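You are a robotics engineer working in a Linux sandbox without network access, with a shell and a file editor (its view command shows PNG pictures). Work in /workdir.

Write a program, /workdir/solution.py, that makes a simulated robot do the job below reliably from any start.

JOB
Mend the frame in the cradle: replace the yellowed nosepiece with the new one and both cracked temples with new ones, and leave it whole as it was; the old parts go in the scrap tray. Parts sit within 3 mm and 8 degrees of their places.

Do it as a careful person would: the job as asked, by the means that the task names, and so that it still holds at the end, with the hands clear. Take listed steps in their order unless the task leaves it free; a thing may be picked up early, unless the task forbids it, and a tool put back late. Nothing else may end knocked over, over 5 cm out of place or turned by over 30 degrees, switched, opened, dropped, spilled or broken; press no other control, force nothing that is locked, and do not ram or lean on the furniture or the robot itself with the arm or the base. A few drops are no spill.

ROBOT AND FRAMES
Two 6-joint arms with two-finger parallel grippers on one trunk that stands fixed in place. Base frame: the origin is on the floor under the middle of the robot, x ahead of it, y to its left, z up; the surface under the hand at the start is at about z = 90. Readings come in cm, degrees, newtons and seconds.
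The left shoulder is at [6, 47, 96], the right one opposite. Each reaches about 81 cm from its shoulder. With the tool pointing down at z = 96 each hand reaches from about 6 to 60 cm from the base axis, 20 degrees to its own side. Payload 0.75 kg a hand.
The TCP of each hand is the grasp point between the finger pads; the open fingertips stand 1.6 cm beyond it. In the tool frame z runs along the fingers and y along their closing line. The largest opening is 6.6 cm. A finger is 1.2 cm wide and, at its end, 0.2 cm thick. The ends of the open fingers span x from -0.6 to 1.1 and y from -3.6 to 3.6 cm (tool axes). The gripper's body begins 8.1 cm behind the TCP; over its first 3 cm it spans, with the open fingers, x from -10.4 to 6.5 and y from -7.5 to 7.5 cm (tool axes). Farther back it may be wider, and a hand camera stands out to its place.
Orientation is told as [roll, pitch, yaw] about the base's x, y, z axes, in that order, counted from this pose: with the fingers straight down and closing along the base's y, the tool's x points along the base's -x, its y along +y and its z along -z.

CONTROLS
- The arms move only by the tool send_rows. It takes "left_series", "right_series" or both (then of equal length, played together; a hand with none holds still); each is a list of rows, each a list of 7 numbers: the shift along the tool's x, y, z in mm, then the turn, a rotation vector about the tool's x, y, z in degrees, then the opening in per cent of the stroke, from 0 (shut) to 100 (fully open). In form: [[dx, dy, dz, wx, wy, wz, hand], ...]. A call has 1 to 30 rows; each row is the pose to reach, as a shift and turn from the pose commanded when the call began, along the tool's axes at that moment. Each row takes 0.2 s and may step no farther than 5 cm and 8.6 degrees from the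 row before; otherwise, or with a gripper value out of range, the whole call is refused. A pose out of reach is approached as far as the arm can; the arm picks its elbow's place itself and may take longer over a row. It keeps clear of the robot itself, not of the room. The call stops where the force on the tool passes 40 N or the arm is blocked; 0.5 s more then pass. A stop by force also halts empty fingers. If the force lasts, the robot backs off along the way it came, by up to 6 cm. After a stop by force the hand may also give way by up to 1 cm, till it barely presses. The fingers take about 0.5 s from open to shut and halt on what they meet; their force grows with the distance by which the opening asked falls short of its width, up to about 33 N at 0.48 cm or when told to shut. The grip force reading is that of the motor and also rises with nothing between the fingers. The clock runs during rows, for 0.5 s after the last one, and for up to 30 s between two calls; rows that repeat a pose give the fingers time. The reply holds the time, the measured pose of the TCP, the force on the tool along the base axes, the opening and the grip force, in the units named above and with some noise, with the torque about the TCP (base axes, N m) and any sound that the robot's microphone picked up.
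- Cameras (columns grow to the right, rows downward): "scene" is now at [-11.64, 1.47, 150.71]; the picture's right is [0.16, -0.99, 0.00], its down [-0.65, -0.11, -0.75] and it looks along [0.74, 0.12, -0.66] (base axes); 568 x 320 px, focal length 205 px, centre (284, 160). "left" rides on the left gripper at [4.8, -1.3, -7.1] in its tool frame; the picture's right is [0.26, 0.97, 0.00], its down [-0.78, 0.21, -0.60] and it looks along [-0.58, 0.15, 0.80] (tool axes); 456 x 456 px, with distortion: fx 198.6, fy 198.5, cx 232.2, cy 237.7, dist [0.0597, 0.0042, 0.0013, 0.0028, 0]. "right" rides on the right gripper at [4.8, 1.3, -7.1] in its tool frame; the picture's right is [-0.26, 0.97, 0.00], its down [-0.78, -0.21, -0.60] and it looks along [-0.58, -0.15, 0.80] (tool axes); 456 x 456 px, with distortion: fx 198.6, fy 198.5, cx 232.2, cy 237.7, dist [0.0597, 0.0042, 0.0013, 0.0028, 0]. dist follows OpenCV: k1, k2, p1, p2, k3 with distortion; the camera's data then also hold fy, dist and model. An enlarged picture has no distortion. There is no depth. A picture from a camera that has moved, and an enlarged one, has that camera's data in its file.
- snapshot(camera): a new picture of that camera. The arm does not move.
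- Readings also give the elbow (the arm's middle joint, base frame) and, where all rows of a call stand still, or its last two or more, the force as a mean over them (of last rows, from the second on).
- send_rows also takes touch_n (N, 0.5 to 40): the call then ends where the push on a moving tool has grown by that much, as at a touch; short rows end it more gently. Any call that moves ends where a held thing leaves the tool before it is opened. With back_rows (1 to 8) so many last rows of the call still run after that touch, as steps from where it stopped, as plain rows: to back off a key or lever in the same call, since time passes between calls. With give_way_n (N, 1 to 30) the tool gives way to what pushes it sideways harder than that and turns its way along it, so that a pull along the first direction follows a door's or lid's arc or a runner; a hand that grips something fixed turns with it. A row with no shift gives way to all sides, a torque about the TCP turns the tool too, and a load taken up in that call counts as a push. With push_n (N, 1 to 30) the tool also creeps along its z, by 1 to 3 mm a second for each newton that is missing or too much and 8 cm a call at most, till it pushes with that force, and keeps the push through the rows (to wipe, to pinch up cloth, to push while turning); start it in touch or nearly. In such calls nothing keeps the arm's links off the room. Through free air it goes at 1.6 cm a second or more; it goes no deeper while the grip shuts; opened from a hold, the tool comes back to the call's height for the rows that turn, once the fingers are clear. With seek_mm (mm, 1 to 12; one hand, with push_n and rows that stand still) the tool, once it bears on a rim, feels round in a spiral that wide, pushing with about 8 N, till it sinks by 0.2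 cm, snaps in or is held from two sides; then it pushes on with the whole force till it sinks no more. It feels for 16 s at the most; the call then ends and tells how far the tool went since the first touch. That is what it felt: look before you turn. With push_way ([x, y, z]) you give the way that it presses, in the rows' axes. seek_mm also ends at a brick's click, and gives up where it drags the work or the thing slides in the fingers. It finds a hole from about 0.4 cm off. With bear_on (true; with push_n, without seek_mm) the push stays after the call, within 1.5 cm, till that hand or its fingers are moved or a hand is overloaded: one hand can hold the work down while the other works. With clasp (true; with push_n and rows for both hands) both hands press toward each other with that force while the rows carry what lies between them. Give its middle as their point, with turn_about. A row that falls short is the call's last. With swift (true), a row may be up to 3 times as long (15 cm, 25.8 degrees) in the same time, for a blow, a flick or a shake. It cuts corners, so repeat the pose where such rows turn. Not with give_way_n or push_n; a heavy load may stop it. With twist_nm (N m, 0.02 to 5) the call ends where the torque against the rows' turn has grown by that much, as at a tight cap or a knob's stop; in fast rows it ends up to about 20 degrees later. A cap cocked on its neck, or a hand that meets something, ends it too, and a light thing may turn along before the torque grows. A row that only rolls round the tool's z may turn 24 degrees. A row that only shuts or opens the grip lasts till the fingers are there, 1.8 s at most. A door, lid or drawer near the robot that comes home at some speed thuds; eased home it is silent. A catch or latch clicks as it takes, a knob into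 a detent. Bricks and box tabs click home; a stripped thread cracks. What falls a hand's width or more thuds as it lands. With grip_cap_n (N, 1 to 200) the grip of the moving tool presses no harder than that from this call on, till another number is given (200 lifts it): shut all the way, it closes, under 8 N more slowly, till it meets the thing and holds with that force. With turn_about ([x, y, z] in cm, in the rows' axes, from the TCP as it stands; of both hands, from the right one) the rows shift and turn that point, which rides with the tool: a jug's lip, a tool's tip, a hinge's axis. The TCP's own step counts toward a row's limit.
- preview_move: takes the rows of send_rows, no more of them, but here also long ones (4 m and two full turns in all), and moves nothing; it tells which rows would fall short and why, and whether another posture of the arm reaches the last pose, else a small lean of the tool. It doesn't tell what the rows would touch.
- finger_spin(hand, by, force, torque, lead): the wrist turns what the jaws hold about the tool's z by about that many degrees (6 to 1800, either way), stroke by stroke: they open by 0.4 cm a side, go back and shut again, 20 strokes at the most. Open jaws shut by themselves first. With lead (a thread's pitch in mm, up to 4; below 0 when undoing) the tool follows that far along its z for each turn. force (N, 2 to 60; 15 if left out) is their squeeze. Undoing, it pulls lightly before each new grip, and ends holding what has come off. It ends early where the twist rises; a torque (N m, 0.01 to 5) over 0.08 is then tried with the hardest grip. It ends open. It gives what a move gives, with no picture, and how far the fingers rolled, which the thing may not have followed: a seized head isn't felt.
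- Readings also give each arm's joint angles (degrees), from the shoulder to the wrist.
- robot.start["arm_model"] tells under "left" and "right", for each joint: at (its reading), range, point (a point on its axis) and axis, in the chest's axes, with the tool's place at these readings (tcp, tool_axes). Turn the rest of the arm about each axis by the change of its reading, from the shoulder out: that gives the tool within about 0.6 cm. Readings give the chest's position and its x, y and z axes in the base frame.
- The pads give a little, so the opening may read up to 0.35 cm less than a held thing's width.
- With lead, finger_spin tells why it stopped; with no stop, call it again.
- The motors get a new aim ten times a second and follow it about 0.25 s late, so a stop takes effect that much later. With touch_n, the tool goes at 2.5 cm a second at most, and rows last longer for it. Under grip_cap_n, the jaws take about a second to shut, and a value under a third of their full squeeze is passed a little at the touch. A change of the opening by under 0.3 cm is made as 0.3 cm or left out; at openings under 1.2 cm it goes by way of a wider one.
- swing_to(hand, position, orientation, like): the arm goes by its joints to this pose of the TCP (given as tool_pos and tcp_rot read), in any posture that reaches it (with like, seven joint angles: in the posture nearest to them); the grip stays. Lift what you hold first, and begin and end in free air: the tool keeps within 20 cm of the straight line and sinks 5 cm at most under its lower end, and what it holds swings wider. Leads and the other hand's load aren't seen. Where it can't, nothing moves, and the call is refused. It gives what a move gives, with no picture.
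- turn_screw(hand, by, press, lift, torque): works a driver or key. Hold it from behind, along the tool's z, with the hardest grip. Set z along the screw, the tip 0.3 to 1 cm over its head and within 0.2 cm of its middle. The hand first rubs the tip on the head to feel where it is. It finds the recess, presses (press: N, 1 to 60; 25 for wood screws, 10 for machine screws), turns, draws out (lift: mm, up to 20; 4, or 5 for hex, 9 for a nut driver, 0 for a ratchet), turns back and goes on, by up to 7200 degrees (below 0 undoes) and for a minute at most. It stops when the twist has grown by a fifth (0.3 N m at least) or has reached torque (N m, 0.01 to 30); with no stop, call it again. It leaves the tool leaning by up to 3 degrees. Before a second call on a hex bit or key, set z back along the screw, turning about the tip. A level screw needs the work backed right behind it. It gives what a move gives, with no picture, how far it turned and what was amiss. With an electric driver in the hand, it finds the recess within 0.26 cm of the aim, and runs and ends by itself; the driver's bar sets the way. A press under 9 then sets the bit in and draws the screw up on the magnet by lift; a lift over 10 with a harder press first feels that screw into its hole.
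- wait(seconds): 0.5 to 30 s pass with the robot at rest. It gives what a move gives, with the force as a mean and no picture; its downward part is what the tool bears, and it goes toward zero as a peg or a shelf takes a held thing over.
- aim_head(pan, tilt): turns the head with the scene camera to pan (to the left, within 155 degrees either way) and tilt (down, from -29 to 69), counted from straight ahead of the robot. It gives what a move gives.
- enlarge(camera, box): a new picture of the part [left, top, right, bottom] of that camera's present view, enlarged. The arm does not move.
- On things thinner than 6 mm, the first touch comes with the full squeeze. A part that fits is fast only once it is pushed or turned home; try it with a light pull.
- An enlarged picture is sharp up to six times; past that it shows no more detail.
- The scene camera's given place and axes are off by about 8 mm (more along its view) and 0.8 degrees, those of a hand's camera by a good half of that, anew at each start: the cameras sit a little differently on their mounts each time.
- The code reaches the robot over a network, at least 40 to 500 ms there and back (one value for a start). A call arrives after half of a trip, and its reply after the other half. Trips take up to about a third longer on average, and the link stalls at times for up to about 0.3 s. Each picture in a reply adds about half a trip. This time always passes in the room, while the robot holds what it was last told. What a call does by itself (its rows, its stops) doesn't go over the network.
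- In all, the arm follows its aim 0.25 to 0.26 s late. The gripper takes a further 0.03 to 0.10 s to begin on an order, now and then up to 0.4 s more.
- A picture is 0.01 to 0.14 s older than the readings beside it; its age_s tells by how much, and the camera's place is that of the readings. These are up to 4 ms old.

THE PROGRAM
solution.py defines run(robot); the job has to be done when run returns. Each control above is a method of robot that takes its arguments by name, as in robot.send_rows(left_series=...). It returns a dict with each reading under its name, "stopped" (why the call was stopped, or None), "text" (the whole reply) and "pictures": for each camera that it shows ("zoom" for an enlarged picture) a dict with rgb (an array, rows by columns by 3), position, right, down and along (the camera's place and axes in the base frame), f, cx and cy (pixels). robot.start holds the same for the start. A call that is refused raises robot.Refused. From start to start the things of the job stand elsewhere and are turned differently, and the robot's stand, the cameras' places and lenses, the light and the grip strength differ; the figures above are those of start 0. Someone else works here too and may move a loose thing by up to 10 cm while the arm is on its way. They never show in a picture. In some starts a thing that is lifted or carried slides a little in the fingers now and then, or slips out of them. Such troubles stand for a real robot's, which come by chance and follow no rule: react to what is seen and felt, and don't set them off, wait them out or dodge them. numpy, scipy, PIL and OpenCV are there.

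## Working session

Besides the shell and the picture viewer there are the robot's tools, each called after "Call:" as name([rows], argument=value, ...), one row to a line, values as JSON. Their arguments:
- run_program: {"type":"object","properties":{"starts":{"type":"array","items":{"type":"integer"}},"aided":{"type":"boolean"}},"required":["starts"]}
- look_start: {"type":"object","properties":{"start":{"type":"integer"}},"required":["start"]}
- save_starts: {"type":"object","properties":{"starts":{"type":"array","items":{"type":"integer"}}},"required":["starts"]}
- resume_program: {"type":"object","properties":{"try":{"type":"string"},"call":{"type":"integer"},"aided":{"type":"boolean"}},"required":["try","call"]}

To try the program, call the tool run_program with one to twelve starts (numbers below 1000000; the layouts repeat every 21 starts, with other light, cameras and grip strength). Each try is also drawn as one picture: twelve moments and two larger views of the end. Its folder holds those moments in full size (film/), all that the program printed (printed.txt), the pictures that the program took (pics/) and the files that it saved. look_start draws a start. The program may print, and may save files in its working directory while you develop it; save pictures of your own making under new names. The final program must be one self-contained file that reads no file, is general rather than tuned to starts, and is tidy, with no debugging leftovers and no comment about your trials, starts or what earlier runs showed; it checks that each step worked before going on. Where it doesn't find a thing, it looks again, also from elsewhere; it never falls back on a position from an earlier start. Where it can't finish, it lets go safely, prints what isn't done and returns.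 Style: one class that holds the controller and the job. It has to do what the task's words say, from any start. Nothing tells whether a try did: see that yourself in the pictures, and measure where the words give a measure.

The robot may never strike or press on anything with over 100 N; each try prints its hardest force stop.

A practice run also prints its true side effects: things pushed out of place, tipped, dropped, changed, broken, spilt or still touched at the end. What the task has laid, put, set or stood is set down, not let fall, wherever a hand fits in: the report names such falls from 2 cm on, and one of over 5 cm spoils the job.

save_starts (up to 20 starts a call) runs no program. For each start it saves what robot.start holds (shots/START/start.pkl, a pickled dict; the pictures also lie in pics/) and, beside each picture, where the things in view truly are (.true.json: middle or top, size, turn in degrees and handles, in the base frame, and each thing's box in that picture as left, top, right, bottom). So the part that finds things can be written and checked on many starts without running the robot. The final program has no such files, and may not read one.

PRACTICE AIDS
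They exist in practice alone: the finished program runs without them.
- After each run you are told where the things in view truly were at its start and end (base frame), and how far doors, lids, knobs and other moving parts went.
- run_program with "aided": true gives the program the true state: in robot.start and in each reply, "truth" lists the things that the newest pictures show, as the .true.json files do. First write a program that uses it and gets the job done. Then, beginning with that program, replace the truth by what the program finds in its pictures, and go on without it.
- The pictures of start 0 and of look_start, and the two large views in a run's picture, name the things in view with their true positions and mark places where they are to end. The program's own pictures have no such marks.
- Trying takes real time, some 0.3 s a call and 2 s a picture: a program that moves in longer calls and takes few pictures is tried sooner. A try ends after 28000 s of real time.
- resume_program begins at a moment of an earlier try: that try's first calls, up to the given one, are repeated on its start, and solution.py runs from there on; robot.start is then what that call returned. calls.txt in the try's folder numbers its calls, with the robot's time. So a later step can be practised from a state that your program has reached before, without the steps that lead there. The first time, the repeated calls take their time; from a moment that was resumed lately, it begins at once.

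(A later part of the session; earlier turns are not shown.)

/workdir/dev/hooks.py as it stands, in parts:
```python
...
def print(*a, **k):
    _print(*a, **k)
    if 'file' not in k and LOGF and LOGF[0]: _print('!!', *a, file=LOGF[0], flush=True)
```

```bash
cd /workdir && cat src/e_see.py
```

```text
    # ---- seeing

    def enlarge(self, camera, uv, border):
        size = np.array(self.lenses[camera]["rgb"].shape[1::-1])
        low, high = np.clip(uv.min(0), 0, size), np.clip(uv.max(0), 0, size)
        half = size / 2 * np.clip(((high - low + 2 * border) / size).max(), 1 / 6, 1)
        middle = np.clip((low + high) / 2, half, size - half)
        box = [int(v) for v in np.r_[middle - half, middle + half]]
        return self.call("enlarge", camera=camera, box=box)["pictures"]["zoom"]

    def look(self, arm, points, border=14):
        """An enlarged picture that takes in the points, from a hand or (with None) from the head."""
        if arm is None:
            view = view_of(self.enlarge("scene", pixels(view_of(self.lenses["scene"]), points), border / 2))
            view.hide, view.from_head = self.bulk(self.left) + self.bulk(self.right), True
            return view
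        lens, T = self.lenses[arm.name], self.hand(arm)
        local = put(inv(T @ arm.mount @ arm.camera), points)
        uv = local[:, :2] / np.maximum(local[:, 2:], 0.5)
        uv = uv * (1 + lens["dist"][0] * np.minimum((uv * uv).sum(1, keepdims=True), 3))
        picture = self.enlarge(arm.name, uv * lens["f"] + (lens["cx"], lens["cy"]), border)
        view = view_of(picture, T @ arm.mount @ inv(self.reading(arm)))
        mine, theirs = self.bulk(arm), self.bulk(arm.other)
        view.hide = mine[:2] + mine[7:9] + theirs[:9]
        return view

    def in_sight(self, arm, poses, points, screens, opening=None):
        """For each pose of a hand, which of the points its camera sees past the screens."""
        camera, own = arm.mount @ arm.camera, self.body(arm, opening)
        local = put(inv(poses @ camera), points)
        return ((np.abs(local[..., :2]) < 0.98 * local[..., 2:]).all(-1)
                & ~blocked(camera[:3, 3], put(inv(poses), points), solid(own[:3] + own[7:9]))
                & ~blocked((poses @ camera)[:, None, :3, 3], points, solid(screens)))

    def watching(self, arm, point, R, far):
        """The hand's pose that shows a point from that far, clear of the fingers."""
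        ahead = arm.camera[:3, 3] + np.multiply.outer(far, [-0.2, 0.08 * arm.side, 0.976])
        return pose(R, point) @ shift(-ahead)

    def small_things(self, *without):
        """The boxes of the parts, loose, fitted or held."""
        return boxes_of(others(self.parts, without)) + [box for arm in self.arms if arm.load for box in self.bulk(arm)[9:-1]]

    def accounted_for(self, *without):
        """The boxes and shapes of all that is known to stand on the bench, but for the tray's floor."""
        things = others([self.frame, self.tray, self.board], without)
        return boxes_of(things) + boxes_of(others(things, [self.tray]), "shape") + self.small_things(*without)

    # ---- measuring the hands

    def calibrate(self, arm):
        """Measure where the camera sits from the open fingers in its picture."""
        T, shape = self.hand(arm), fingertip_shape(self.gap(arm))
        view = self.look(arm, put(T, [FINGERTIP + 3.3 * Y, FINGERTIP - 3.3 * Y]), 45)
        view.hide, view.T = [], inv(T) @ view.T
        trials = near_and_far(view, np.eye(4), FINGERTIP, (0,), np.arange(0.8, 1.21, 0.025))
        rough = slide(shape, trials, view, "black", view.f / 5)[0]
        seen = fit(shape, shift(put(rough, FINGERTIP) - FINGERTIP), [view], "black",
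                   (1, 1, 1, 0.3, 0.3, 0.3), prior=np.eye(4), pivot=view.T[:3, 3])
        if seen.share > 0.5:
            arm.mount = inv(seen.T) @ arm.mount
        return seen.share > 0.5

    def learn(self, arm, true_hand, point, noise):
        """Kalman step for the arm's errors, from its pose as measured against a point of the work."""
        q = self.joints(arm)
        drift = np.minimum(0.03 + 0.01 * np.abs(q - arm.checked_at).max(), 0.35)
        doubt = arm.doubt + np.diag(np.square([0.3 * drift] + [drift] * 5 + [0.05] * 3))
        H = np.c_[levers(arm, q, point), np.eye(6, 3)]
        noise = noise + np.diag(np.square([0.015, 0.015, 0.015, 0.15, 0.3, 0.15]))
        gain = doubt @ H.T @ np.linalg.inv(H @ doubt @ H.T + noise)
        change = np.zeros(9)
        for _ in range(3):
            move = true_hand @ inv(self.hand(arm))
            step = gain @ (np.r_[put(move, point) - point, angle(move)] + H @ change) - change
            arm.error, arm.shoulder, change = arm.error + step[:6], arm.shoulder + step[6:], change + step
        arm.doubt, arm.checked_at = doubt - gain @ H @ doubt, q

    def frame_in_sight(self, arm, poses, screens):
        points = put(self.frame.at, self.frame.marks)
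        return self.in_sight(arm, poses, points, self.room(self.bench, self.frame) + screens)

    def locate(self, arm, rough=True):
        """Measure the hand against the frame; returns the corrected view, or None."""
        frame = self.frame
        seen = self.frame_in_sight(arm, self.hand(arm)[None], self.bulk(arm.other))[0]
        marks = frame.marks[seen] if seen.sum() > 5 else frame.marks
        view = self.look(arm, put(frame.at, marks), 30 if rough else 14)
        T, screens, middle = frame.at, view.hide, put(frame.at, marks.mean(0))
        view.hide = screens + [put(T, CRADLE_RIDGE)] + self.small_things()
        if rough:
            T = slide(frame.shape, near_and_far(view, T, middle), view, "blue", view.f / 5)[0]
        seen = fit(frame.shape, T, [view], "blue", (2, 2, 2, 6, 6, 6) if rough else (0.4, 0.4, 0.4, 1, 1, 1),
                   pivot=marks.mean(0))
        if seen.share < 0.55 or seen.count < 80:
            return None
        move = frame.at @ inv(seen.T)
        self.learn(arm, move @ self.hand(arm), middle, seen.doubt)
        view.T, view.hide = move @ view.T, placed(move, screens)
        return view

    def take_bearings(self, arm, near):
        """Measure the hand against the frame in a posture like the one it is about to work in."""
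        back, up, aside, pitch = grid((3, 6, 9, 13), (0, 2.5, 6), (0, -4, 4), (0, -15, 15))
        R = near[:3, :3] @ about(Y, pitch)
        poses = pose(R, near[:3, 3] - back[:, None] * R[..., 2] + np.outer(up, Z) + aside[:, None] * R[..., 1])
        gaps = self.free_space(arm, poses, self.body(arm), self.room() + self.bulk(arm.other))
        shown = self.frame_in_sight(arm, poses, self.bulk(arm.other)).mean(1)
        merit = (np.minimum(shown, 0.7) + 0.1 * np.minimum(gaps, 3)
                 - 0.008 * length(poses[:, :3, 3] - near[:3, 3]) - 0.004 * np.abs(pitch))
        for T in spread_out(poses, np.where(gaps > 1.2, merit, -np.inf), 4):
            self.travel(arm, T)
            if self.locate(arm):
                return
        raise RuntimeError(f"the {arm.name} hand's camera doesn't find the frame")

    def first_bearings(self, arm):
        """Measure the hand against the frame from so high up that its unknown error does no harm."""
        yaw, tilt, far = grid(range(-90, 91, 15), range(0, 61, 10), (28, 33))
        poses = self.watching(arm, put(self.frame.at, LENS_TOP * Z), pointing(yaw, tilt), far)
        gaps = self.free_space(arm, poses, self.body(arm), self.room() + self.bulk(arm.other))
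        shown = self.frame_in_sight(arm, poses, self.bulk(arm.other)).mean(1)
        merit = shown + 0.2 * np.minimum(gaps, 6) - 0.01 * far - 0.02 * np.maximum(15 - reserve(arm, poses), 0)
        for T in spread_out(poses, np.where(gaps > 3.5, merit, -np.inf), 4):
            self.travel(arm, T)
            if self.locate(arm):
                return
        raise RuntimeError(f"the {arm.name} hand's camera doesn't find the frame")

    # ---- finding things

    def note(self, thing, seen):
        """Take over the pose of a thing, and of the parts that it carries, if it was seen well."""
        if seen.share < thing.sure or seen.count < 15:
            return False
        thing.at, thing.rest = seen.T, getattr(seen, "rest", thing.rest)
        for part in self.parts:
            if part.place == "seat" and thing is self.frame:
                part.at = self.seat(part)
            if part.place == "board" and thing is self.board:
                part.at = thing.at @ HOLDERS[part.seat]
        return True

    def close_up(self, arm, thing, points):
        view = self.look(arm, points)
        view.hide += self.small_things(thing)
        return view

    def recognise(self, arm, thing, reach=0):
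        """Look whether a thing is where it was, or within reach of there."""
        points = put(thing.at, thing.marks)
        view = self.close_up(arm, thing, np.concatenate([points + reach * way for way in (X, -X, Y, -Y)]))
        return self.note(thing, match(view, thing, points.mean(0), reach) if reach
                         else refit(view, thing, thing.rest, thing.at, 0.5))

    def scan(self, arm, thing, points):
        """Look for a thing wherever its colour shows between the points."""
        view = self.look(arm, points, 0)
        view.hide += self.accounted_for(thing)
        radius = length(thing.marks - thing.marks.mean(0)).max()
        best = Bag(share=0, count=0)
        for middle in islice(blobs(view, thing.colour, radius, points), 8):
            view = self.close_up(arm, thing, middle + (radius + 1) * np.array([X, -X, Y, -Y]))
            best = max(best, match(view, thing, middle, 1 + radius / 2), key=worth)
            if best.share > thing.sure + 0.15:
                break
        return self.note(thing, best)

    def work_place(self):
        """The corners of the part of the bench where things are looked for."""
        x, y, z = grid((-1, 1), (-1, 1), (BENCH,))
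        if self.frame.at is None:
            return np.c_[42 + 18 * x, 45 * y, z]
        return np.c_[16 * x - 2, 31 * y, 0 * z] + self.frame.at[:3, 3]

    def overviews(self, arm, points, far):
        """Poses from which a hand's camera looks steeply down on the points, the best first."""
        yaw, tilt, spin, far = grid(range(-150, 181, 30), range(0, 51, 10), (0, 180), (far, 1.3 * far, 1.7 * far))
        poses = self.watching(arm, points.mean(0), pointing(yaw, tilt, spin), far)
        gaps = self.free_space(arm, poses, self.body(arm), self.room() + self.bulk(arm.other))
        poses, gaps = poses[gaps > 1.5], gaps[gaps > 1.5]
        sight = (poses @ arm.camera)[:, :3, 3] - points.mean(0)
        screens = [box for box in self.room(self.bench) if distance(points[None], solid([box]))[0] > 0.2]
        shown = self.in_sight(arm, poses, points, screens).mean(1)
        return spread_out(poses, 2 * shown + 2 * sight[:, 2] / length(sight) - 0.02 * length(sight)
                          + 0.1 * np.minimum(gaps, 4) - 0.002 * np.abs(joints_for(arm, poses) - self.joints(arm)).max(1), 3)

    def search(self, thing):
        """Look for a thing all over the work place: from the head, then from the hands."""
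        self.park(*self.arms)
        thing.at = None
        if self.scan(None, thing, self.work_place()):
            return
        for y, x in product((0, -12, 12, -24, 24), (7, -7)):
            points = self.frame.at[:3, 3] + np.c_[grid((x - 8, x + 8), (y - 8, y + 8), (0,)).T]
            arm = self.nearest_arm(points.mean(0))
            self.park(arm.other)
            for T in self.overviews(arm, points, 24)[:1]:
                self.travel(arm, T)
                if self.scan(arm, thing, points):
                    return
        raise RuntimeError(f"the {thing.name} isn't found")

    def inspect(self, arm, thing):
        """Measure a thing from close by with the hand that is to take from it."""
        self.park(arm.other)
        points = put(thing.at, thing.marks)
        for T in self.overviews(arm, points, 13 + length(points - points.mean(0)).max()):
            self.travel(arm, T)
            if self.recognise(arm, thing, 1.5):
                return True
            if self.scan(arm, thing, points.mean(0) + 12 * np.array([X, -X, Y, -Y])):
                return False
        self.search(thing)
        return False

    def survey(self):
        """Get to know the cameras, the arms and the bench."""
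        known = [self.calibrate(arm) for arm in self.arms]
        self.park(*self.arms)
        for tilt in 50, 40, 58:
            self.call("aim_head", pan=0, tilt=tilt)
            self.lenses["scene"] = self.call("snapshot", camera="scene")["pictures"]["scene"]
            if self.scan(None, self.frame, self.work_place()):
                break
        else:
            raise RuntimeError("the frame isn't found")
        for thing in self.board, self.tray, self.new[0]:
            self.scan(None, thing, self.work_place())
        self.map_clutter()
        for arm, calibrated in zip(self.arms, known):
            if not calibrated and not self.calibrate(arm):
                raise RuntimeError(f"the {arm.name} hand's camera doesn't find its fingers")
            self.first_bearings(arm)
            self.park(arm)

    def map_clutter(self):
        """Box in whatever else lies behind the cradle, and keep out of the back of the bench."""
        x, y, _ = self.frame.at[:3, 3]
        view = self.look(None, np.c_[grid((x + 5, x + 24), (y - 40, y + 40), (BENCH,)).T], 0)
        view.hide += self.accounted_for() + boxes_of([self.tray], "shape")
        self.clutter.bulk = [span(x + 24, 100, -90, 90, 0, 30)]
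        for colour in "red", "blue", "black":
            for patch in patches(view, colour):
                low, high = patch.min(0), patch.max(0)
                if x + 6 < low[0] < x + 22 and low[1] < y + 45 and high[1] > y - 35:
                    self.clutter.bulk.append(span(low[0] - 0.3, high[0], low[1], high[1], 0, 5))
```

```bash
cd /workdir && cat src/g_job.py; cat dev/mk.sh; ls dev; cat dev/hooks.py 2>/dev/null
```

```text
    # ---- taking parts

    def close_on(self, arm, part, grip):
        """Go in along the fingers from the stand-off and grip."""
        T = part.at @ part.grips[grip]
        part.grip_cost[grip] += 0.3         # another try shall prefer another grip
        self.settle(arm, T @ shift(-2 * Z), 0.25)
        self.settle(arm, T, 0.15, 3)
        self.fingers(arm, 0)
        if self.gap(arm) < EMPTY:
            raise RuntimeError(f"the {arm.name} hand missed the {part.name}")

    def let_go(self, arm, place, away):
        part = self.unload(arm, place)
        self.fingers(arm, part.opening)
        self.line(arm, away)

    def touch_down(self, arm, T):
        """Set the shut fingers on something from above."""
        self.travel(arm, shift(2 * Z) @ T)
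        self.settle(arm, shift(1.6 * Z) @ T, 0.3)
        self.settle(arm, shift(0.7 * Z) @ T, 0.2)
        self.descend(arm, T, 0.6)
        return self.hand(arm)

    def pull(self, part):
        """Pull an old part out of its socket while the other hand holds the frame down."""
        self.park(*self.arms)
        plan = self.plan_pull(part)
        arm, holder = plan.arm, plan.arm.other
        self.fingers(holder, 0)
        self.take_bearings(holder, plan.hold)
        hold = self.touch_down(holder, plan.hold)
        self.bear(holder, hold, FINGERTIP, -10 * Z, 4)
        self.fingers(arm, part.opening)
        self.take_bearings(arm, part.at @ part.grips[plan.grip])
        self.travel(arm, part.at @ part.grips[plan.grip] @ STAND_OFF)
        self.close_on(arm, part, plan.grip)
        T, self.sounds = self.hand(arm), ""
        peg = put(inv(T), part.at[:3, 3])
        for force in range(4, 33, 2):
            self.bear(holder, hold, FINGERTIP, -min(plan.lever * force + 5, 30) * Z)
            self.bear(arm, T, peg, force * Z)
            if "pop" in self.sounds or put(self.hand(arm), peg)[2] - part.at[2, 3] > 1:
                break
        if "pop" not in self.sounds:
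            self.settle(arm, T, 0.2)
            raise RuntimeError(f"the {part.name} didn't come out")
        part.at = self.hand(arm) @ inv(T) @ part.at
        self.load(arm, part)
        self.line(arm, shift(3 * Z) @ T, free=False)
        self.bear(holder, hold, FINGERTIP, 0 * Z, 4)
        self.line(holder, shift(2 * Z) @ hold, free=False)

    def pick(self, part):
        """Pick a part off the bench or the board; returns the plan that it was taken by."""
        carrier = self.board if part.place == "board" else part
        self.park(*self.arms)
        if carrier.at is None or not self.recognise(None, carrier, 1.5):
            self.search(carrier)
        measured_by = None
        for _ in range(5):
            plan = self.plan_fetch(part)
            if plan.score == -np.inf:
                raise RuntimeError(f"there is no way to take the {part.name}")
            arm = plan.arm
            self.fingers(arm, part.opening)
            if arm is not measured_by:
                measured_by = arm if self.inspect(arm, carrier) else None
                continue
            self.travel(arm, part.at @ part.grips[plan.grip] @ STAND_OFF)
            if self.recognise(arm, part):
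                self.close_on(arm, part, plan.grip)
                self.load(arm, part)
                self.line(arm, shift(3 * Z) @ self.hand(arm), 0.6, free=False)
                return plan
            part.grip_cost[plan.grip] += 0.3
            measured_by = None
        raise RuntimeError(f"the {part.name} isn't where it was seen")

    def set_down(self, arm, T, place, height=3):
        """Lower the hand to a pose, or until it touches, and let go."""
        self.settle(arm, shift(0.6 * height * Z) @ T, 0.3)
        self.descend(arm, T, 0.2)
        self.let_go(arm, place, shift(height * Z) @ T)

    def lay_aside(self, arm, spot):
        T = spot @ inv(arm.load.in_hand)
        self.travel(arm, shift(3 * Z) @ T)
        self.set_down(arm, T, "bench")

    def fetch(self, part):
        """Get a part into a hand that can take it to where it belongs; returns that hand."""
        for _ in range(3):
            if part.place != "hand":
                plan = self.pick(part)
                if plan.spot is not None:
                    self.lay_aside(plan.arm, plan.spot)
            if part.place == "hand":
                return next(arm for arm in self.arms if arm.load is part)
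        raise RuntimeError(f"the {part.name} can't be gripped as it is needed")

    def discard(self, arm):
        """Lay the held part in the scrap tray, which is looked for again once the hand is over it."""
        part = arm.load
        self.park(arm.other)
        for _ in range(3):
            T, tray = self.drop_pose(arm, part, part.in_hand)[0], self.tray.at
            if T is None:
                break
            self.travel(arm, shift(6 * Z) @ T)
            if not (self.recognise(None, self.tray) or self.recognise(arm, self.tray)):
                self.search(self.tray)
            elif length(put(self.tray.at, self.tray.marks) - put(tray, self.tray.marks)).max() < 0.8:
                self.set_down(arm, T, "tray", 6)
                part.at = None
                return
        raise RuntimeError(f"the {part.name} can't be laid in the scrap tray")

    # ---- fitting parts

    def sight_load(self, arm, enough=0.48):
        """Measure the held part, which may have slid in the fingers, against the frame with both cameras."""
        part, views = arm.load, []
        for eye in self.arms:
            whole = self.locate(eye, rough=False) or self.locate(eye)
            if whole is None:
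                return False
            views.append(self.look(eye, put(self.held(arm), part.near_peg), 14))
            views[-1].T, views[-1].hide = whole.T, whole.hide + boxes_of(self.parts)

        seen = fit_held(part, self.hand(arm), views, self.seat(part), enough)
        self.views, self.seen = views, seen  #DEV
        if seen.share > 0.42:
            part.in_hand = inv(self.hand(arm)) @ seen.T
        return seen.share > 0.42

    def offset(self, arm):
        """Where the tip of the held part's peg is from the mouth of its socket."""
        return put(inv(self.seat(arm.load)) @ self.held(arm), -arm.load.peg * Z)

    def over_seat(self, arm, height):
        """The hand's pose that holds the peg's tip that high over the socket's mouth."""
        part = arm.load
        return self.seat(part) @ shift((height + part.peg) * Z) @ inv(part.in_hand)

    def aim(self, arm, height, step=1.5):
        """Bring the peg to that height over its socket, and see where it has got to."""
        self.line(arm, self.over_seat(arm, height), step, free=height > 0)
        if not self.sight_load(arm):
            raise RuntimeError(f"the {arm.load.name} isn't seen well in the hand")
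        return self.offset(arm)

    def insert(self, arm):
        """Guide the held part's peg into its socket and press it home."""
        part = arm.load
        self.park(arm.other)
        self.fingers(arm.other, STROKE)
        self.take_bearings(arm, self.over_seat(arm, 0))
        self.travel(arm, self.over_seat(arm, 2.5))
        for T in self.lookouts(arm, self.over_seat(arm, 0)):
            self.travel(arm.other, T)
            if self.sight_load(arm, 0.7):
                break
        self.aim(arm, 1.6)
        for _ in range(5):
            for height in 0.8, 0.3, 0.3:
                off = self.aim(arm, height)
                if height < 0.5 and length(off[:2]) < 0.08:
                    break
            if self.aim(arm, -0.4, 0.2)[2] < -0.2:
                break
        else:
            raise RuntimeError(f"the peg of the {part.name} doesn't find its socket")
        home = self.push_home(arm, self.over_seat(arm, -part.peg), part.in_hand[:3, 3], 6 if part.top else 30)
        if not home and not part.top:
            raise RuntimeError(f"the {part.name} didn't snap home")
        self.let_go(arm, "seat" if home else "socket", self.hand(arm) @ STAND_OFF)
        part.at, part.fitter = self.seat(part), arm

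    def push_home(self, arm, T, point, most):
        """Press down ever harder until the peg snaps in; tells whether it did."""
        self.sounds = ""
        for force in range(3, most + 1, 3):
            if not self.bear(arm, T, point, -force * Z) or "snap" in self.sounds:
                break
        self.bear(arm, self.hand(arm), point, -3 * Z, 3)
        return "snap" in self.sounds

    def press(self, part):
        """Press a part that sits loose in its socket home with the shut fingertips."""
        arm, top = part.fitter, put(self.seat(part), (part.top + 0.15) * Z)
        T = tips_on(top, (self.seat(part) @ inv(part.in_hand))[:3, :3])
        self.travel(arm, shift(2.5 * Z) @ T)
        self.fingers(arm, 0)
        self.locate(arm)
        T = self.touch_down(arm, T)
        home = self.push_home(arm, T, put(inv(T), top), 30)
        self.line(arm, shift(2.5 * Z) @ T, free=False)
        if not home:
            part.place = "socket" if self.recognise(arm.other, part) else "bench"
            raise RuntimeError(f"the {part.name} didn't snap home")
        part.place = "seat"

    # ---- the job

    def take_off(self, part):
        if part.place == "seat":
            self.pull(part)
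        self.discard(self.fetch(part))

    def put_on(self, part):
        if part.place != "socket":
            self.insert(self.fetch(part))
        if part.place == "socket":
            self.press(part)

    def empty_hands(self):
        """Lay what is still held on a free patch of the bench."""
        for arm in self.arms:
            if arm.load:
                self.park(arm.other)
                floors = self.frame.at @ pose(about(Z, 90), np.c_[grid((-8, 8), (0, -6, 6), (0,)).T])
                T = min((self.drop_pose(arm, arm.load, arm.load.in_hand, floor) for floor in floors),
                        key=lambda drop: drop[1])[0]
                if T is None:
                    raise RuntimeError(f"there is no place to lay the {arm.load.name}")
                self.travel(arm, shift(6 * Z) @ T)
                self.set_down(arm, T, "bench", 6)

    def recover(self):
        """Stop pressing, let go of what is still fast and back away."""
        for arm in self.arms:
            self.bear(arm, self.hand(arm), FINGERTIP, 0 * Z, 3)
            if not arm.load:
                self.fingers(arm, max(arm.opening, 2.2))
            self.line(arm, shift(2 * Z) @ self.hand(arm) @ (np.eye(4) if arm.load else STAND_OFF), free=False)

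    def attempt(self, step, *arguments):
        """Try a step a few times; tells whether it worked."""
        for tries in range(4):
            try:
                if tries:
                    self.recover()
                step(*arguments)
                return True
            except (RuntimeError, self.robot.Refused) as trouble:
                print(trouble)
        return False

    def steps(self):
        """The job's steps; a new part is put on only where the old one has come off."""
        for part in self.old:
            yield self.take_off, part
        nose, right, left = self.new
        for part in (nose,):
            yield self.put_on, part
        for part in (left, right) if self.ease(left, right) > self.ease(right, left) + 0.5 else (right, left):
            yield self.put_on, part

    def mend(self):
        if self.attempt(self.survey):
            for step, part in self.steps():
                if not self.attempt(step, part):
                    break
        self.attempt(self.empty_hands)
        self.attempt(self.park, *self.arms)
cd /workdir
cat src/a_geo.py src/b_shapes.py src/c_vision.py src/d_core.py $(ls src/[e-y]_*.py 2>/dev/null) dev/hooks.py > solution.py; cp solution.py dev/S.py
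if [ -n "$1" ]; then python3 -c "
import json,glob
print('STATE = %r' % json.load(open(glob.glob('/workdir/runs/$1*/states.json')[0]))['$2'])" >> solution.py; fi
cat >> solution.py
G.pkl
G2.pkl
G3.pkl
L.py
S.py
a.txt
b.txt
ba.py
ba2.py
fake.py
fit_fing.py
g1.py
hooks.py
kin.py
lay.py
lib0.py
lib1.py
lib2.py
m.png
m2.png
mk.sh
models.py
mont.py
p1.py
p2.py
p3.py
plan1.py
plan2.py
plan3.py
q1.py
q2.py
q3.py
q4.py
q5.py
r1.py
r2.py
r3.py
rep.py
shots
summ.py
t1.py
t10.py
t11.py
t2.py
t3.py
t4.py
t5.py
t6.py
t7.py
t8.py
t9.py
util.py
vis.py


# ---- development hooks
import pickle, json, time, base64, zlib, traceback
from PIL import Image
np.set_printoptions(precision=2, suppress=True, linewidth=170)
QUIET = [0]
_call = Mender.call
def call(self, control, **a):
    self.ncall = getattr(self, 'ncall', 0) + 1
    class R:
        def __getattr__(s, n):
            def f(**k):
                rep = getattr(robot, n)(**k)
                if 'zoom' in rep.get('pictures', {}): self.pic = rep['pictures']['zoom']
                for l in rep['text'].split('\n'):
                    if n not in ('enlarge', 'snapshot') and not l.startswith(('time_s', 'left_', 'right_', 'chest', 'head pan')) and 'joints allow' not in l and 'stops so far' not in l: log('   >>', self.ncall, l[:170])
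                return rep
            return f
    robot = self.robot; self.robot = R()
    try: return _call(self, control, **a)
    finally: self.robot = robot
Mender.call = call
LOGF = []
def log(*a):
    if not LOGF: LOGF.append(open('log.txt', 'w') if CUR and hasattr(CUR[-1].robot, 'send_rows') else None)
    print(*a, file=LOGF[0], flush=True)
_fit = fit
def fit(*a, **k):
    r = _fit(*a, **k); fit.last = (round(float(r.share), 2), int(r.count)); return r
fit.last = None
def draw(view, pieces, im=None, col=(255, 0, 0)):
    im = np.clip(view.image, 0, 255).astype('u1') if im is None else im
    for u in outline(view, pieces, getattr(view, 'hide', ()), 3)[1]: im[int(u[1]):int(u[1]) + 2, int(u[0]):int(u[0]) + 2] = col
    return im
def describe(T):
    z = T[:3, 2]; yaw = heading(z); tilt = 180 - lean(T); M = pointing(yaw, tilt).T @ T[:3, :3]
    return '(%.1f %.1f %.1f | %.0f %.0f %.0f)' % (*put(T, FINGERTIP), yaw, tilt, heading(M[:, 0]))
def where(T): return None if T is None else '(%.2f %.2f %.2f | yaw %.0f lean %.0f)' % (*T[:3, 3], heading(T[:3, 0]), lean(T))
STATES = {}; CUR = []
def mark(m, name):
    d = {k: v for k, v in m.__dict__.items() if k not in ('robot', 'now', 'pic', 'lenses', 'views', 'seen')}
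    d['lenses'] = {k: {**p, 'rgb': np.zeros(p['rgb'].shape[:2] + (3,), 'u1')} for k, p in m.lenses.items()}
    STATES[name] = (m.ncall, base64.b64encode(zlib.compress(pickle.dumps(slim(d)))).decode())
    json.dump(STATES, open('states.json', 'w')); log('MARK', name, 'call', m.ncall, 't', m.now['time_s'], 'cpu %.0f' % time.process_time())
KEEP = ('at', 'place', 'rest', 'in_hand')
def slim(d):
    out = {k: d[k] for k in ('lenses', 'sounds', 'ncall')}
    out['things'] = [{k: getattr(t, k) for k in KEEP if hasattr(t, k)} for t in (d['frame'], d['tray'], d['board'], *d['parts'])]
    out['clutter'] = d['clutter'].bulk
    out['arms'] = [{**{k: v for k, v in a.__dict__.items() if k not in ('other', 'load')}, 'load': a.load and a.load.name} for a in d['arms']]
    return out
def resume(robot):
    d = pickle.loads(zlib.decompress(base64.b64decode(STATE[1])))
    m = Mender(Bag(start={**robot.start, 'pictures': d['lenses']})); m.robot = robot; m.sounds, m.ncall, m.clutter.bulk = d['sounds'], d['ncall'], d['clutter']
    for t, v in zip((m.frame, m.tray, m.board, *m.parts), d['things']): t.__dict__.update(v)
    for a, v in zip(m.arms, d['arms']): a.__dict__.update(v); a.load = next((p for p in m.parts if p.name == v['load']), None)
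    return m
_init = Mender.__init__
def init(self, robot): _init(self, robot); self.ncall = 0; CUR.append(self)
Mender.__init__ = init
def run(robot):
    try: test(robot)
    except Exception:
        print(traceback.format_exc()[-900:])
    m = CUR[-1]; mark(m, 'end'); pickle.dump({k: v for k, v in m.now.items() if k != 'pictures'}, open('now.pkl', 'wb'))
def wrap(name, after=None, before=None):
    if not hasattr(Mender, name): return
    f = getattr(Mender, name)
    def g(self, *a, **k):
        if before: before(self, *a, **k)
        r = f(self, *a, **k)
        if after: after(self, r, *a, **k)
        return r
    setattr(Mender, name, g)
wrap('note', lambda m, r, t, seen: log('  note', m.ncall, t.name, r, '%.2f %d' % (seen.share, seen.count), where(getattr(seen, 'T', None))))
wrap('calibrate', lambda m, r, a: log('  calibrate', a.name, fit.last, a.mount[:3, 3], angle(a.mount)))
wrap('locate', before=lambda m, a, rough=True: setattr(a, 'was', put(m.hand(a), FINGERTIP)),
     after=lambda m, r, a, rough=True: log('  locate', m.ncall, a.name, r is not None, fit.last, put(m.hand(a), FINGERTIP) - a.was))
wrap('travel', before=lambda m, a, T: log('  travel', m.ncall + 1, a.name, describe(T)))
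VERB = [0]
def rel(m, arm):
    T = inv(m.seat(arm.load)) @ m.held(arm)
    return '%s %s' % (m.offset(arm), angle(T).round(1))
def show(m, arm, name):
    P = placed(m.held(arm), arm.load.shape)
    Image.fromarray(np.concatenate([draw(v, placed(m.frame.at, m.frame.shape), draw(v, P, None, (255, 255, 0))) for v in m.views], 1)).save(name + '.jpg', quality=88)
def after_sight(m, r, a, *k):
    log('  sight', m.ncall, r, '%.2f %d w%.2f' % (m.seen.share, m.seen.count, m.seen.wrong) if m.views else None, 'before', a.before, 'now', rel(m, a))
    if m.views: show(m, a, 'sight%03d' % m.ncall)
wrap('sight_load', after_sight, lambda m, a, *k: (setattr(a, 'before', m.offset(a)), setattr(m, 'views', None)))
wrap('plan_pull', lambda m, p, part: log('PULL', part.name, p.arm.name, describe(part.at @ part.grips[p.grip]), 'hold', describe(p.hold), 'lever %.1f gap %.1f score %.1f' % (p.lever, p.gap, p.score)))
wrap('plan_fetch', lambda m, p, part: p.score > -99 and log('FETCH', part.name, p.arm.name, p.grip, describe(part.at @ part.grips[p.grip]), 'spot', where(p.spot), 'score %.1f' % p.score))
wrap('close_on', lambda m, r, a, part, g: log('  gripped', m.ncall, m.gap(a), put(m.hand(a), FINGERTIP) - put(part.at @ part.grips[g], FINGERTIP)))
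wrap('bear', lambda m, r, a, T, p, f, *k: log('    bear', m.ncall, a.name, round(f[2]), put(m.hand(a), p) - put(T, p), m.now[a.name + '_ft_force']))
wrap('let_go', before=lambda m, a, place, away: log('  let go', m.ncall + 1, a.load.name, place, where(m.held(a)), 'low %.2f' % put(m.held(a), np.concatenate(a.load.shape))[:, 2].min()))
for _n in ('survey', 'pull', 'pick', 'discard', 'lay_aside', 'insert', 'press'):
    wrap(_n, lambda m, r, *a, _n=_n: mark(m, '%s%d' % (_n, m.ncall)))
_fit_held = fit_held
def fit_held(part, hand, views, seat, enough):
    r = _fit_held(part, hand, views, seat, enough)
    if LOGF and LOGF[0]:
        vs = [{**vars(v), 'masks': {}, 'image': cv2.imencode('.jpg', np.clip(v.image, 0, 255).astype('u1'), [1, 97, cv2.IMWRITE_JPEG_SAMPLING_FACTOR, cv2.IMWRITE_JPEG_SAMPLING_FACTOR_444])[1]} for v in views]
        pickle.dump(dict(name=part.name, in_hand=part.in_hand, hand=hand, views=vs, seat=seat, enough=enough, T=r.T), open('held%03d.pkl' % CUR[-1].ncall, 'wb'))
    return r
_print = print
def print(*a, **k):
    _print(*a, **k)
    if 'file' not in k and LOGF and LOGF[0]: _print('!!', *a, file=LOGF[0], flush=True)
```

```bash
cd /workdir && ls runs/029_start71 runs/029_start71/film; grep -v "^    bear" runs/029_start71/log.txt | head -70; grep "bear" runs/029_start71/log.txt | head -40
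```

```text
runs/029_start71:
calls.txt
film
film.png
log.txt
now.pkl
pics
printed.txt
solution.py
states.json

runs/029_start71/film:
00_0s.png
01_16s.png
02_35s.png
03_55s.png
04_69s.png
05_91s.png
06_104s.png
07_127s.png
08_146s.png
09_176s.png
10_196s.png
11_232s.png
  calibrate left (0.96, 155) [-0.08 -0.11 -0.11] [ 0.08  0.06 -0.1 ]
  calibrate right (0.96, 158) [ 0.14  0.05 -0.53] [-0.02  0.1  -0.01]
  travel 3 left (26.0 38.0 116.4 | -45 10 0)
  travel 4 right (26.0 -38.0 116.4 | 45 10 -0)
  note 9 frame True 0.80 227 (40.20 9.04 90.00 | yaw -0 lean 0)
  note 11 spares board True 0.67 102 (39.32 -10.44 90.00 | yaw 10 lean 0)
  note 13 scrap tray True 0.72 131 (39.77 27.24 90.00 | yaw -1 lean 0)
  note 16 new nosepiece True 0.82 38 (47.95 13.10 90.52 | yaw -39 lean 20)
  travel 18 left (23.8 12.5 99.8 | -15 60 0)
  locate 19 left True (0.62, 156) [ 1.29  1.13 -0.12]
  travel 20 left (26.0 38.0 116.4 | -45 10 0)
  travel 21 right (23.8 5.6 99.8 | 15 60 -0)
  locate 22 right True (0.67, 141) [-0.81  1.08 -0.97]
  travel 23 right (26.0 -38.0 116.4 | 45 10 -0)
MARK survey24 call 24 t 35.2 cpu 3
PULL cracked left temple left (41.0 14.8 98.2 | -90 62 0) hold (40.4 13.5 91.6 | 25 52 -72) lever 1.2 gap 1.1 score 1.3
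  travel 26 right (31.4 10.6 94.2 | 25 52 -72)
  locate 28 right True (0.64, 201) [-0.01  0.43  1.95]
  travel 29 right (40.4 13.5 93.6 | 25 52 -72)
   >> 33 stopped in row 2 (right hand): the force on the tool changed by as much as was asked; the commanded pose now lies on the row's line, as far along as the tool got
   >> 34 stopped in row 4 (right hand): the force on the tool changed by as much as was asked; the commanded pose now lies on the row's line, as far along as the tool got
  travel 37 left (45.1 19.5 102.0 | -90 47 0)
  locate 38 left True (0.75, 273) [-0.01 -0.55  0.43]
  travel 39 left (41.1 17.9 99.8 | -90 62 0)
  gripped 43 0.75 [ 0.08 -0.02 -0.05]
   >> 47 heard: pop
MARK pull50 call 50 t 76.8 cpu 8
  travel 51 right (26.0 -38.0 116.4 | 45 10 -0)
  travel 53 left (40.4 26.3 97.0 | -16 28 180)
  note 54 scrap tray True 0.90 112 (40.13 27.52 90.00 | yaw -0 lean 0)
  let go 57 cracked left temple tray (46.04 24.95 91.52 | yaw -105 lean 90) low 91.31
MARK discard58 call 58 t 97.7 cpu 8
  travel 59 left (26.0 38.0 116.4 | -45 10 0)
PULL cracked right temple left (40.9 2.1 100.2 | -90 62 0) hold (40.7 5.6 91.9 | 15 61 18) lever 1.3 gap 1.1 score 1.1
  travel 60 right (35.2 8.0 95.9 | 15 61 18)
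  locate 62 right False (0.1, 41) [0. 0. 0.]
  travel 63 right (35.6 4.2 97.3 | 15 61 18)
  locate 64 right False (0.03, 9) [0. 0. 0.]
  travel 65 right (36.1 0.4 96.2 | 15 61 18)
  locate 66 right False (0.04, 13) [0. 0. 0.]
  travel 67 right (37.7 8.7 100.4 | 15 61 18)
  locate 68 right False (0.13, 39) [0. 0. 0.]
!! the right hand's camera doesn't find the frame
  travel 74 right (26.0 -38.0 116.4 | 45 10 -0)
PULL cracked right temple left (40.9 2.1 100.2 | -90 62 0) hold (40.7 5.6 91.9 | 15 61 18) lever 1.3 gap 1.1 score 1.1
  travel 76 right (35.2 8.0 95.9 | 15 61 18)
  locate 78 right False (0.02, 5) [0. 0. 0.]
  travel 79 right (35.6 4.2 97.3 | 15 61 18)
  locate 80 right False (0.05, 21) [0. 0. 0.]
  travel 81 right (36.1 0.4 96.2 | 15 61 18)
  locate 82 right False (0.04, 11) [0. 0. 0.]
  travel 83 right (37.7 8.7 100.4 | 15 61 18)
  locate 84 right False (0.03, 6) [0. 0. 0.]
!! the right hand's camera doesn't find the frame
  travel 90 left (26.0 38.0 116.4 | -45 10 0)
  travel 91 right (26.0 -38.0 116.4 | 45 10 -0)
PULL cracked right temple left (40.9 2.1 100.2 | -90 62 0) hold (40.7 5.6 91.9 | 15 61 18) lever 1.3 gap 1.1 score 1.1
  travel 93 right (35.2 8.0 95.9 | 15 61 18)
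  locate 95 right False (0.07, 28) [0. 0. 0.]
  travel 96 right (35.6 4.2 97.3 | 15 61 18)
  locate 97 right False (0.05, 21) [0. 0. 0.]
  travel 98 right (36.1 0.4 96.2 | 15 61 18)
  locate 99 right False (0.06, 16) [0. 0. 0.]
  travel 100 right (37.7 8.7 100.4 | 15 61 18)
  locate 101 right False (0.02, 5) [0. 0. 0.]
!! the right hand's camera doesn't find the frame
  travel 107 right (26.0 -38.0 116.4 | 45 10 -0)
PULL cracked right temple left (40.9 2.1 100.2 | -90 62 0) hold (40.7 5.6 91.9 | 15 61 18) lever 1.3 gap 1.1 score 1.1
  travel 109 right (35.2 8.0 95.9 | 15 61 18)
  locate 111 right False (0.03, 11) [0. 0. 0.]
    bear 35 right -10 [-0.03 -0.01 -0.06] [-1.6, -3.0, 9.4]
    bear 44 right -10 [-0.04 -0.03 -0.05] [-3.3, -9.6, 9.7]
    bear 45 left 4 [-0.   -0.    0.02] [-1.7, -0.1, -7.0]
    bear 46 right -12 [-0.06 -0.01 -0.07] [-0.7, -1.7, 12.2]
    bear 47 left 6 [ 0.09 -0.13  0.52] [-0.5, 0.0, -4.9]
    bear 49 right 0 [-0.01  0.   -0.06] [4.8, 11.6, 1.5]
    bear 69 left 0 [ 0.11 -0.07 -0.02] [0.5, -3.2, 4.0]
    bear 71 right 0 [0.01 0.01 0.02] [-0.9, -1.3, -1.0]
    bear 85 left 0 [-0.04  0.12 -0.02] [1.1, -2.6, 1.1]
    bear 87 right 0 [0.04 0.05 0.06] [3.8, 8.9, 1.2]
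    bear 102 left 0 [ 0.05  0.04 -0.06] [-2.8, 1.1, -6.4]
    bear 104 right 0 [ 0.02 -0.04  0.13] [-2.3, -6.1, -0.9]
```

View /workdir/runs/029_start71/film.png

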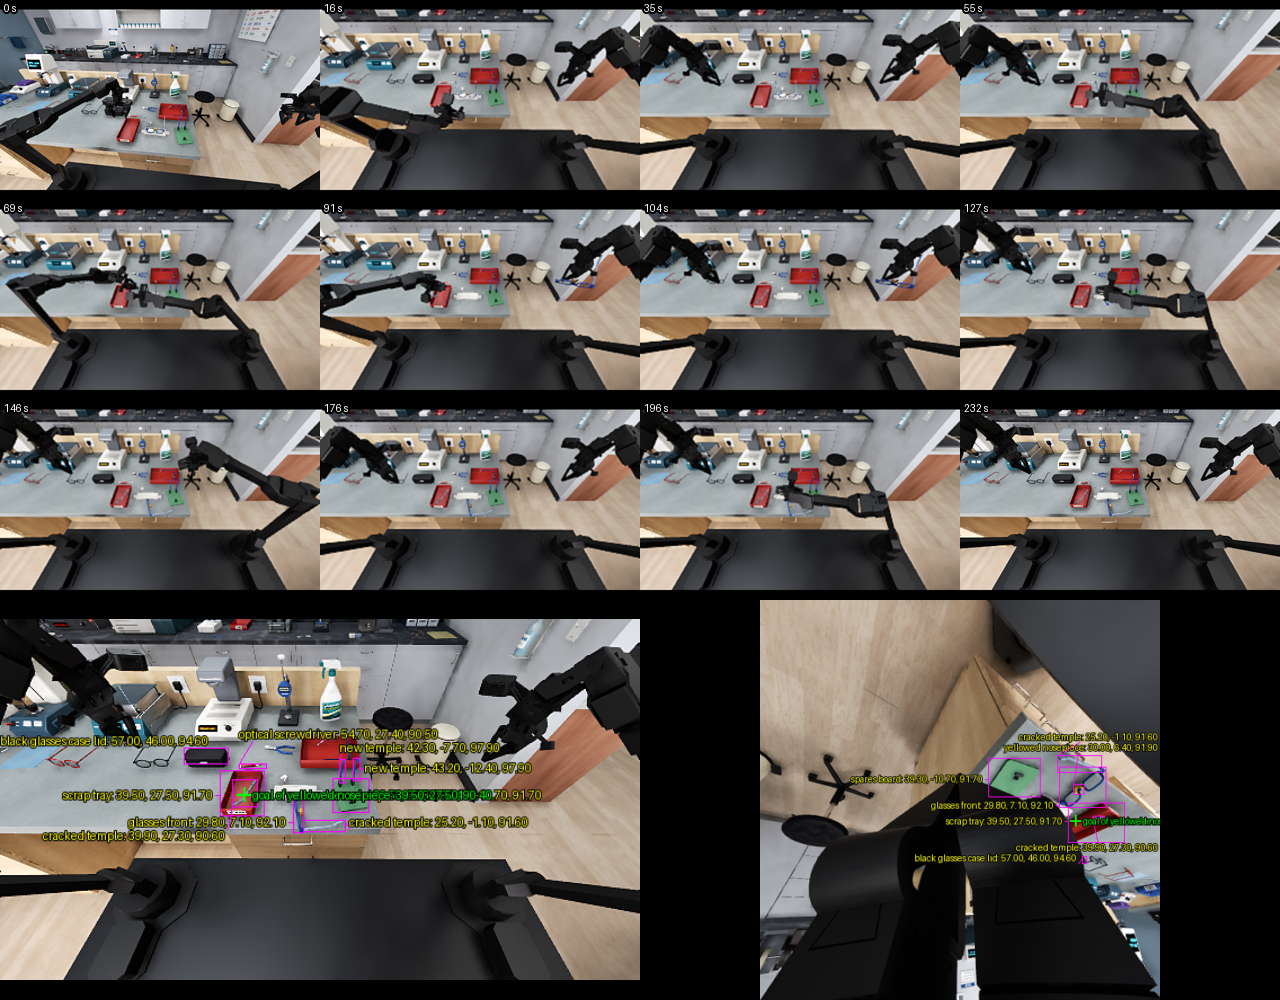

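```bash
cd /workdir && ls runs/029_start71/pics | head -80; sed -n 24,62p runs/029_start71/calls.txt | cut -c1-200
```

```text
000_left.json
000_left.png
000_right.json
000_right.png
000_scene.json
000_scene.png
001_zoom.json
001_zoom.png
002_zoom.json
002_zoom.png
007_scene.json
007_scene.png
008_zoom.json
008_zoom.png
009_zoom.json
009_zoom.png
010_zoom.json
010_zoom.png
011_zoom.json
011_zoom.png
012_zoom.json
012_zoom.png
013_zoom.json
013_zoom.png
014_zoom.json
014_zoom.png
015_zoom.json
015_zoom.png
016_zoom.json
016_zoom.png
017_zoom.json
017_zoom.png
018_zoom.json
018_zoom.png
021_zoom.json
021_zoom.png
025_zoom.json
025_zoom.png
034_zoom.json
034_zoom.png
046_zoom.json
046_zoom.png
066_zoom.json
066_zoom.png
077_zoom.json
077_zoom.png
079_zoom.json
079_zoom.png
082_zoom.json
082_zoom.png
084_zoom.json
084_zoom.png
097_zoom.json
097_zoom.png
099_zoom.json
099_zoom.png
101_zoom.json
101_zoom.png
104_zoom.json
104_zoom.png
117_zoom.json
117_zoom.png
120_zoom.json
120_zoom.png
122_zoom.json
122_zoom.png
124_zoom.json
124_zoom.png
136_zoom.json
136_zoom.png
138_zoom.json
138_zoom.png
141_zoom.json
141_zoom.png
143_zoom.json
143_zoom.png
24 35.2 s send_rows
25 41.0 s send_rows
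26 45.2 s send_rows
27 48.8 s send_rows
28 48.9 s enlarge
29 50.9 s send_rows
30 51.7 s send_rows
31 52.5 s send_rows
32 53.4 s send_rows
33 55.0 s send_rows
34 56.8 s send_rows
35 58.2 s send_rows
36 59.6 s send_rows
37 63.5 s send_rows
38 63.5 s enlarge
39 65.4 s send_rows
40 66.4 s send_rows
41 67.2 s send_rows
42 68.2 s send_rows
43 69.4 s send_rows
44 70.4 s send_rows
45 71.4 s send_rows
46 72.4 s send_rows
47 73.4 s send_rows
48 74.4 s send_rows
49 75.8 s send_rows
50 76.8 s send_rows
51 80.7 s send_rows
52 84.3 s send_rows
53 91.1 s send_rows
54 91.2 s enlarge
55 92.3 s send_rows
56 94.9 s send_rows
57 96.1 s send_rows
58 97.7 s send_rows
59 104.3 s send_rows
60 112.9 s send_rows
61 116.7 s send_rows
62 116.8 s enlarge
```

```bash
cd /workdir && python3 -c "
from PIL import Image
a=Image.open('runs/029_start71/film/05_91s.png'); print(a.size)
W,H=a.size
b=Image.open('runs/029_start71/film/06_104s.png')
box=(int(W*.70),int(H*.22),int(W*.95),int(H*.58))
c=Image.new('RGB',(1500,620))
c.paste(a.crop(box).resize((740,600),Image.LANCZOS),(0,0))
d=Image.open('runs/029_start71/pics/046_zoom.png'); print(d.size)
c.paste(d.resize((600,600)),(760,0))
c.save('dev/m.png')
"
```

```text
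(640, 400)
(456, 456)
```

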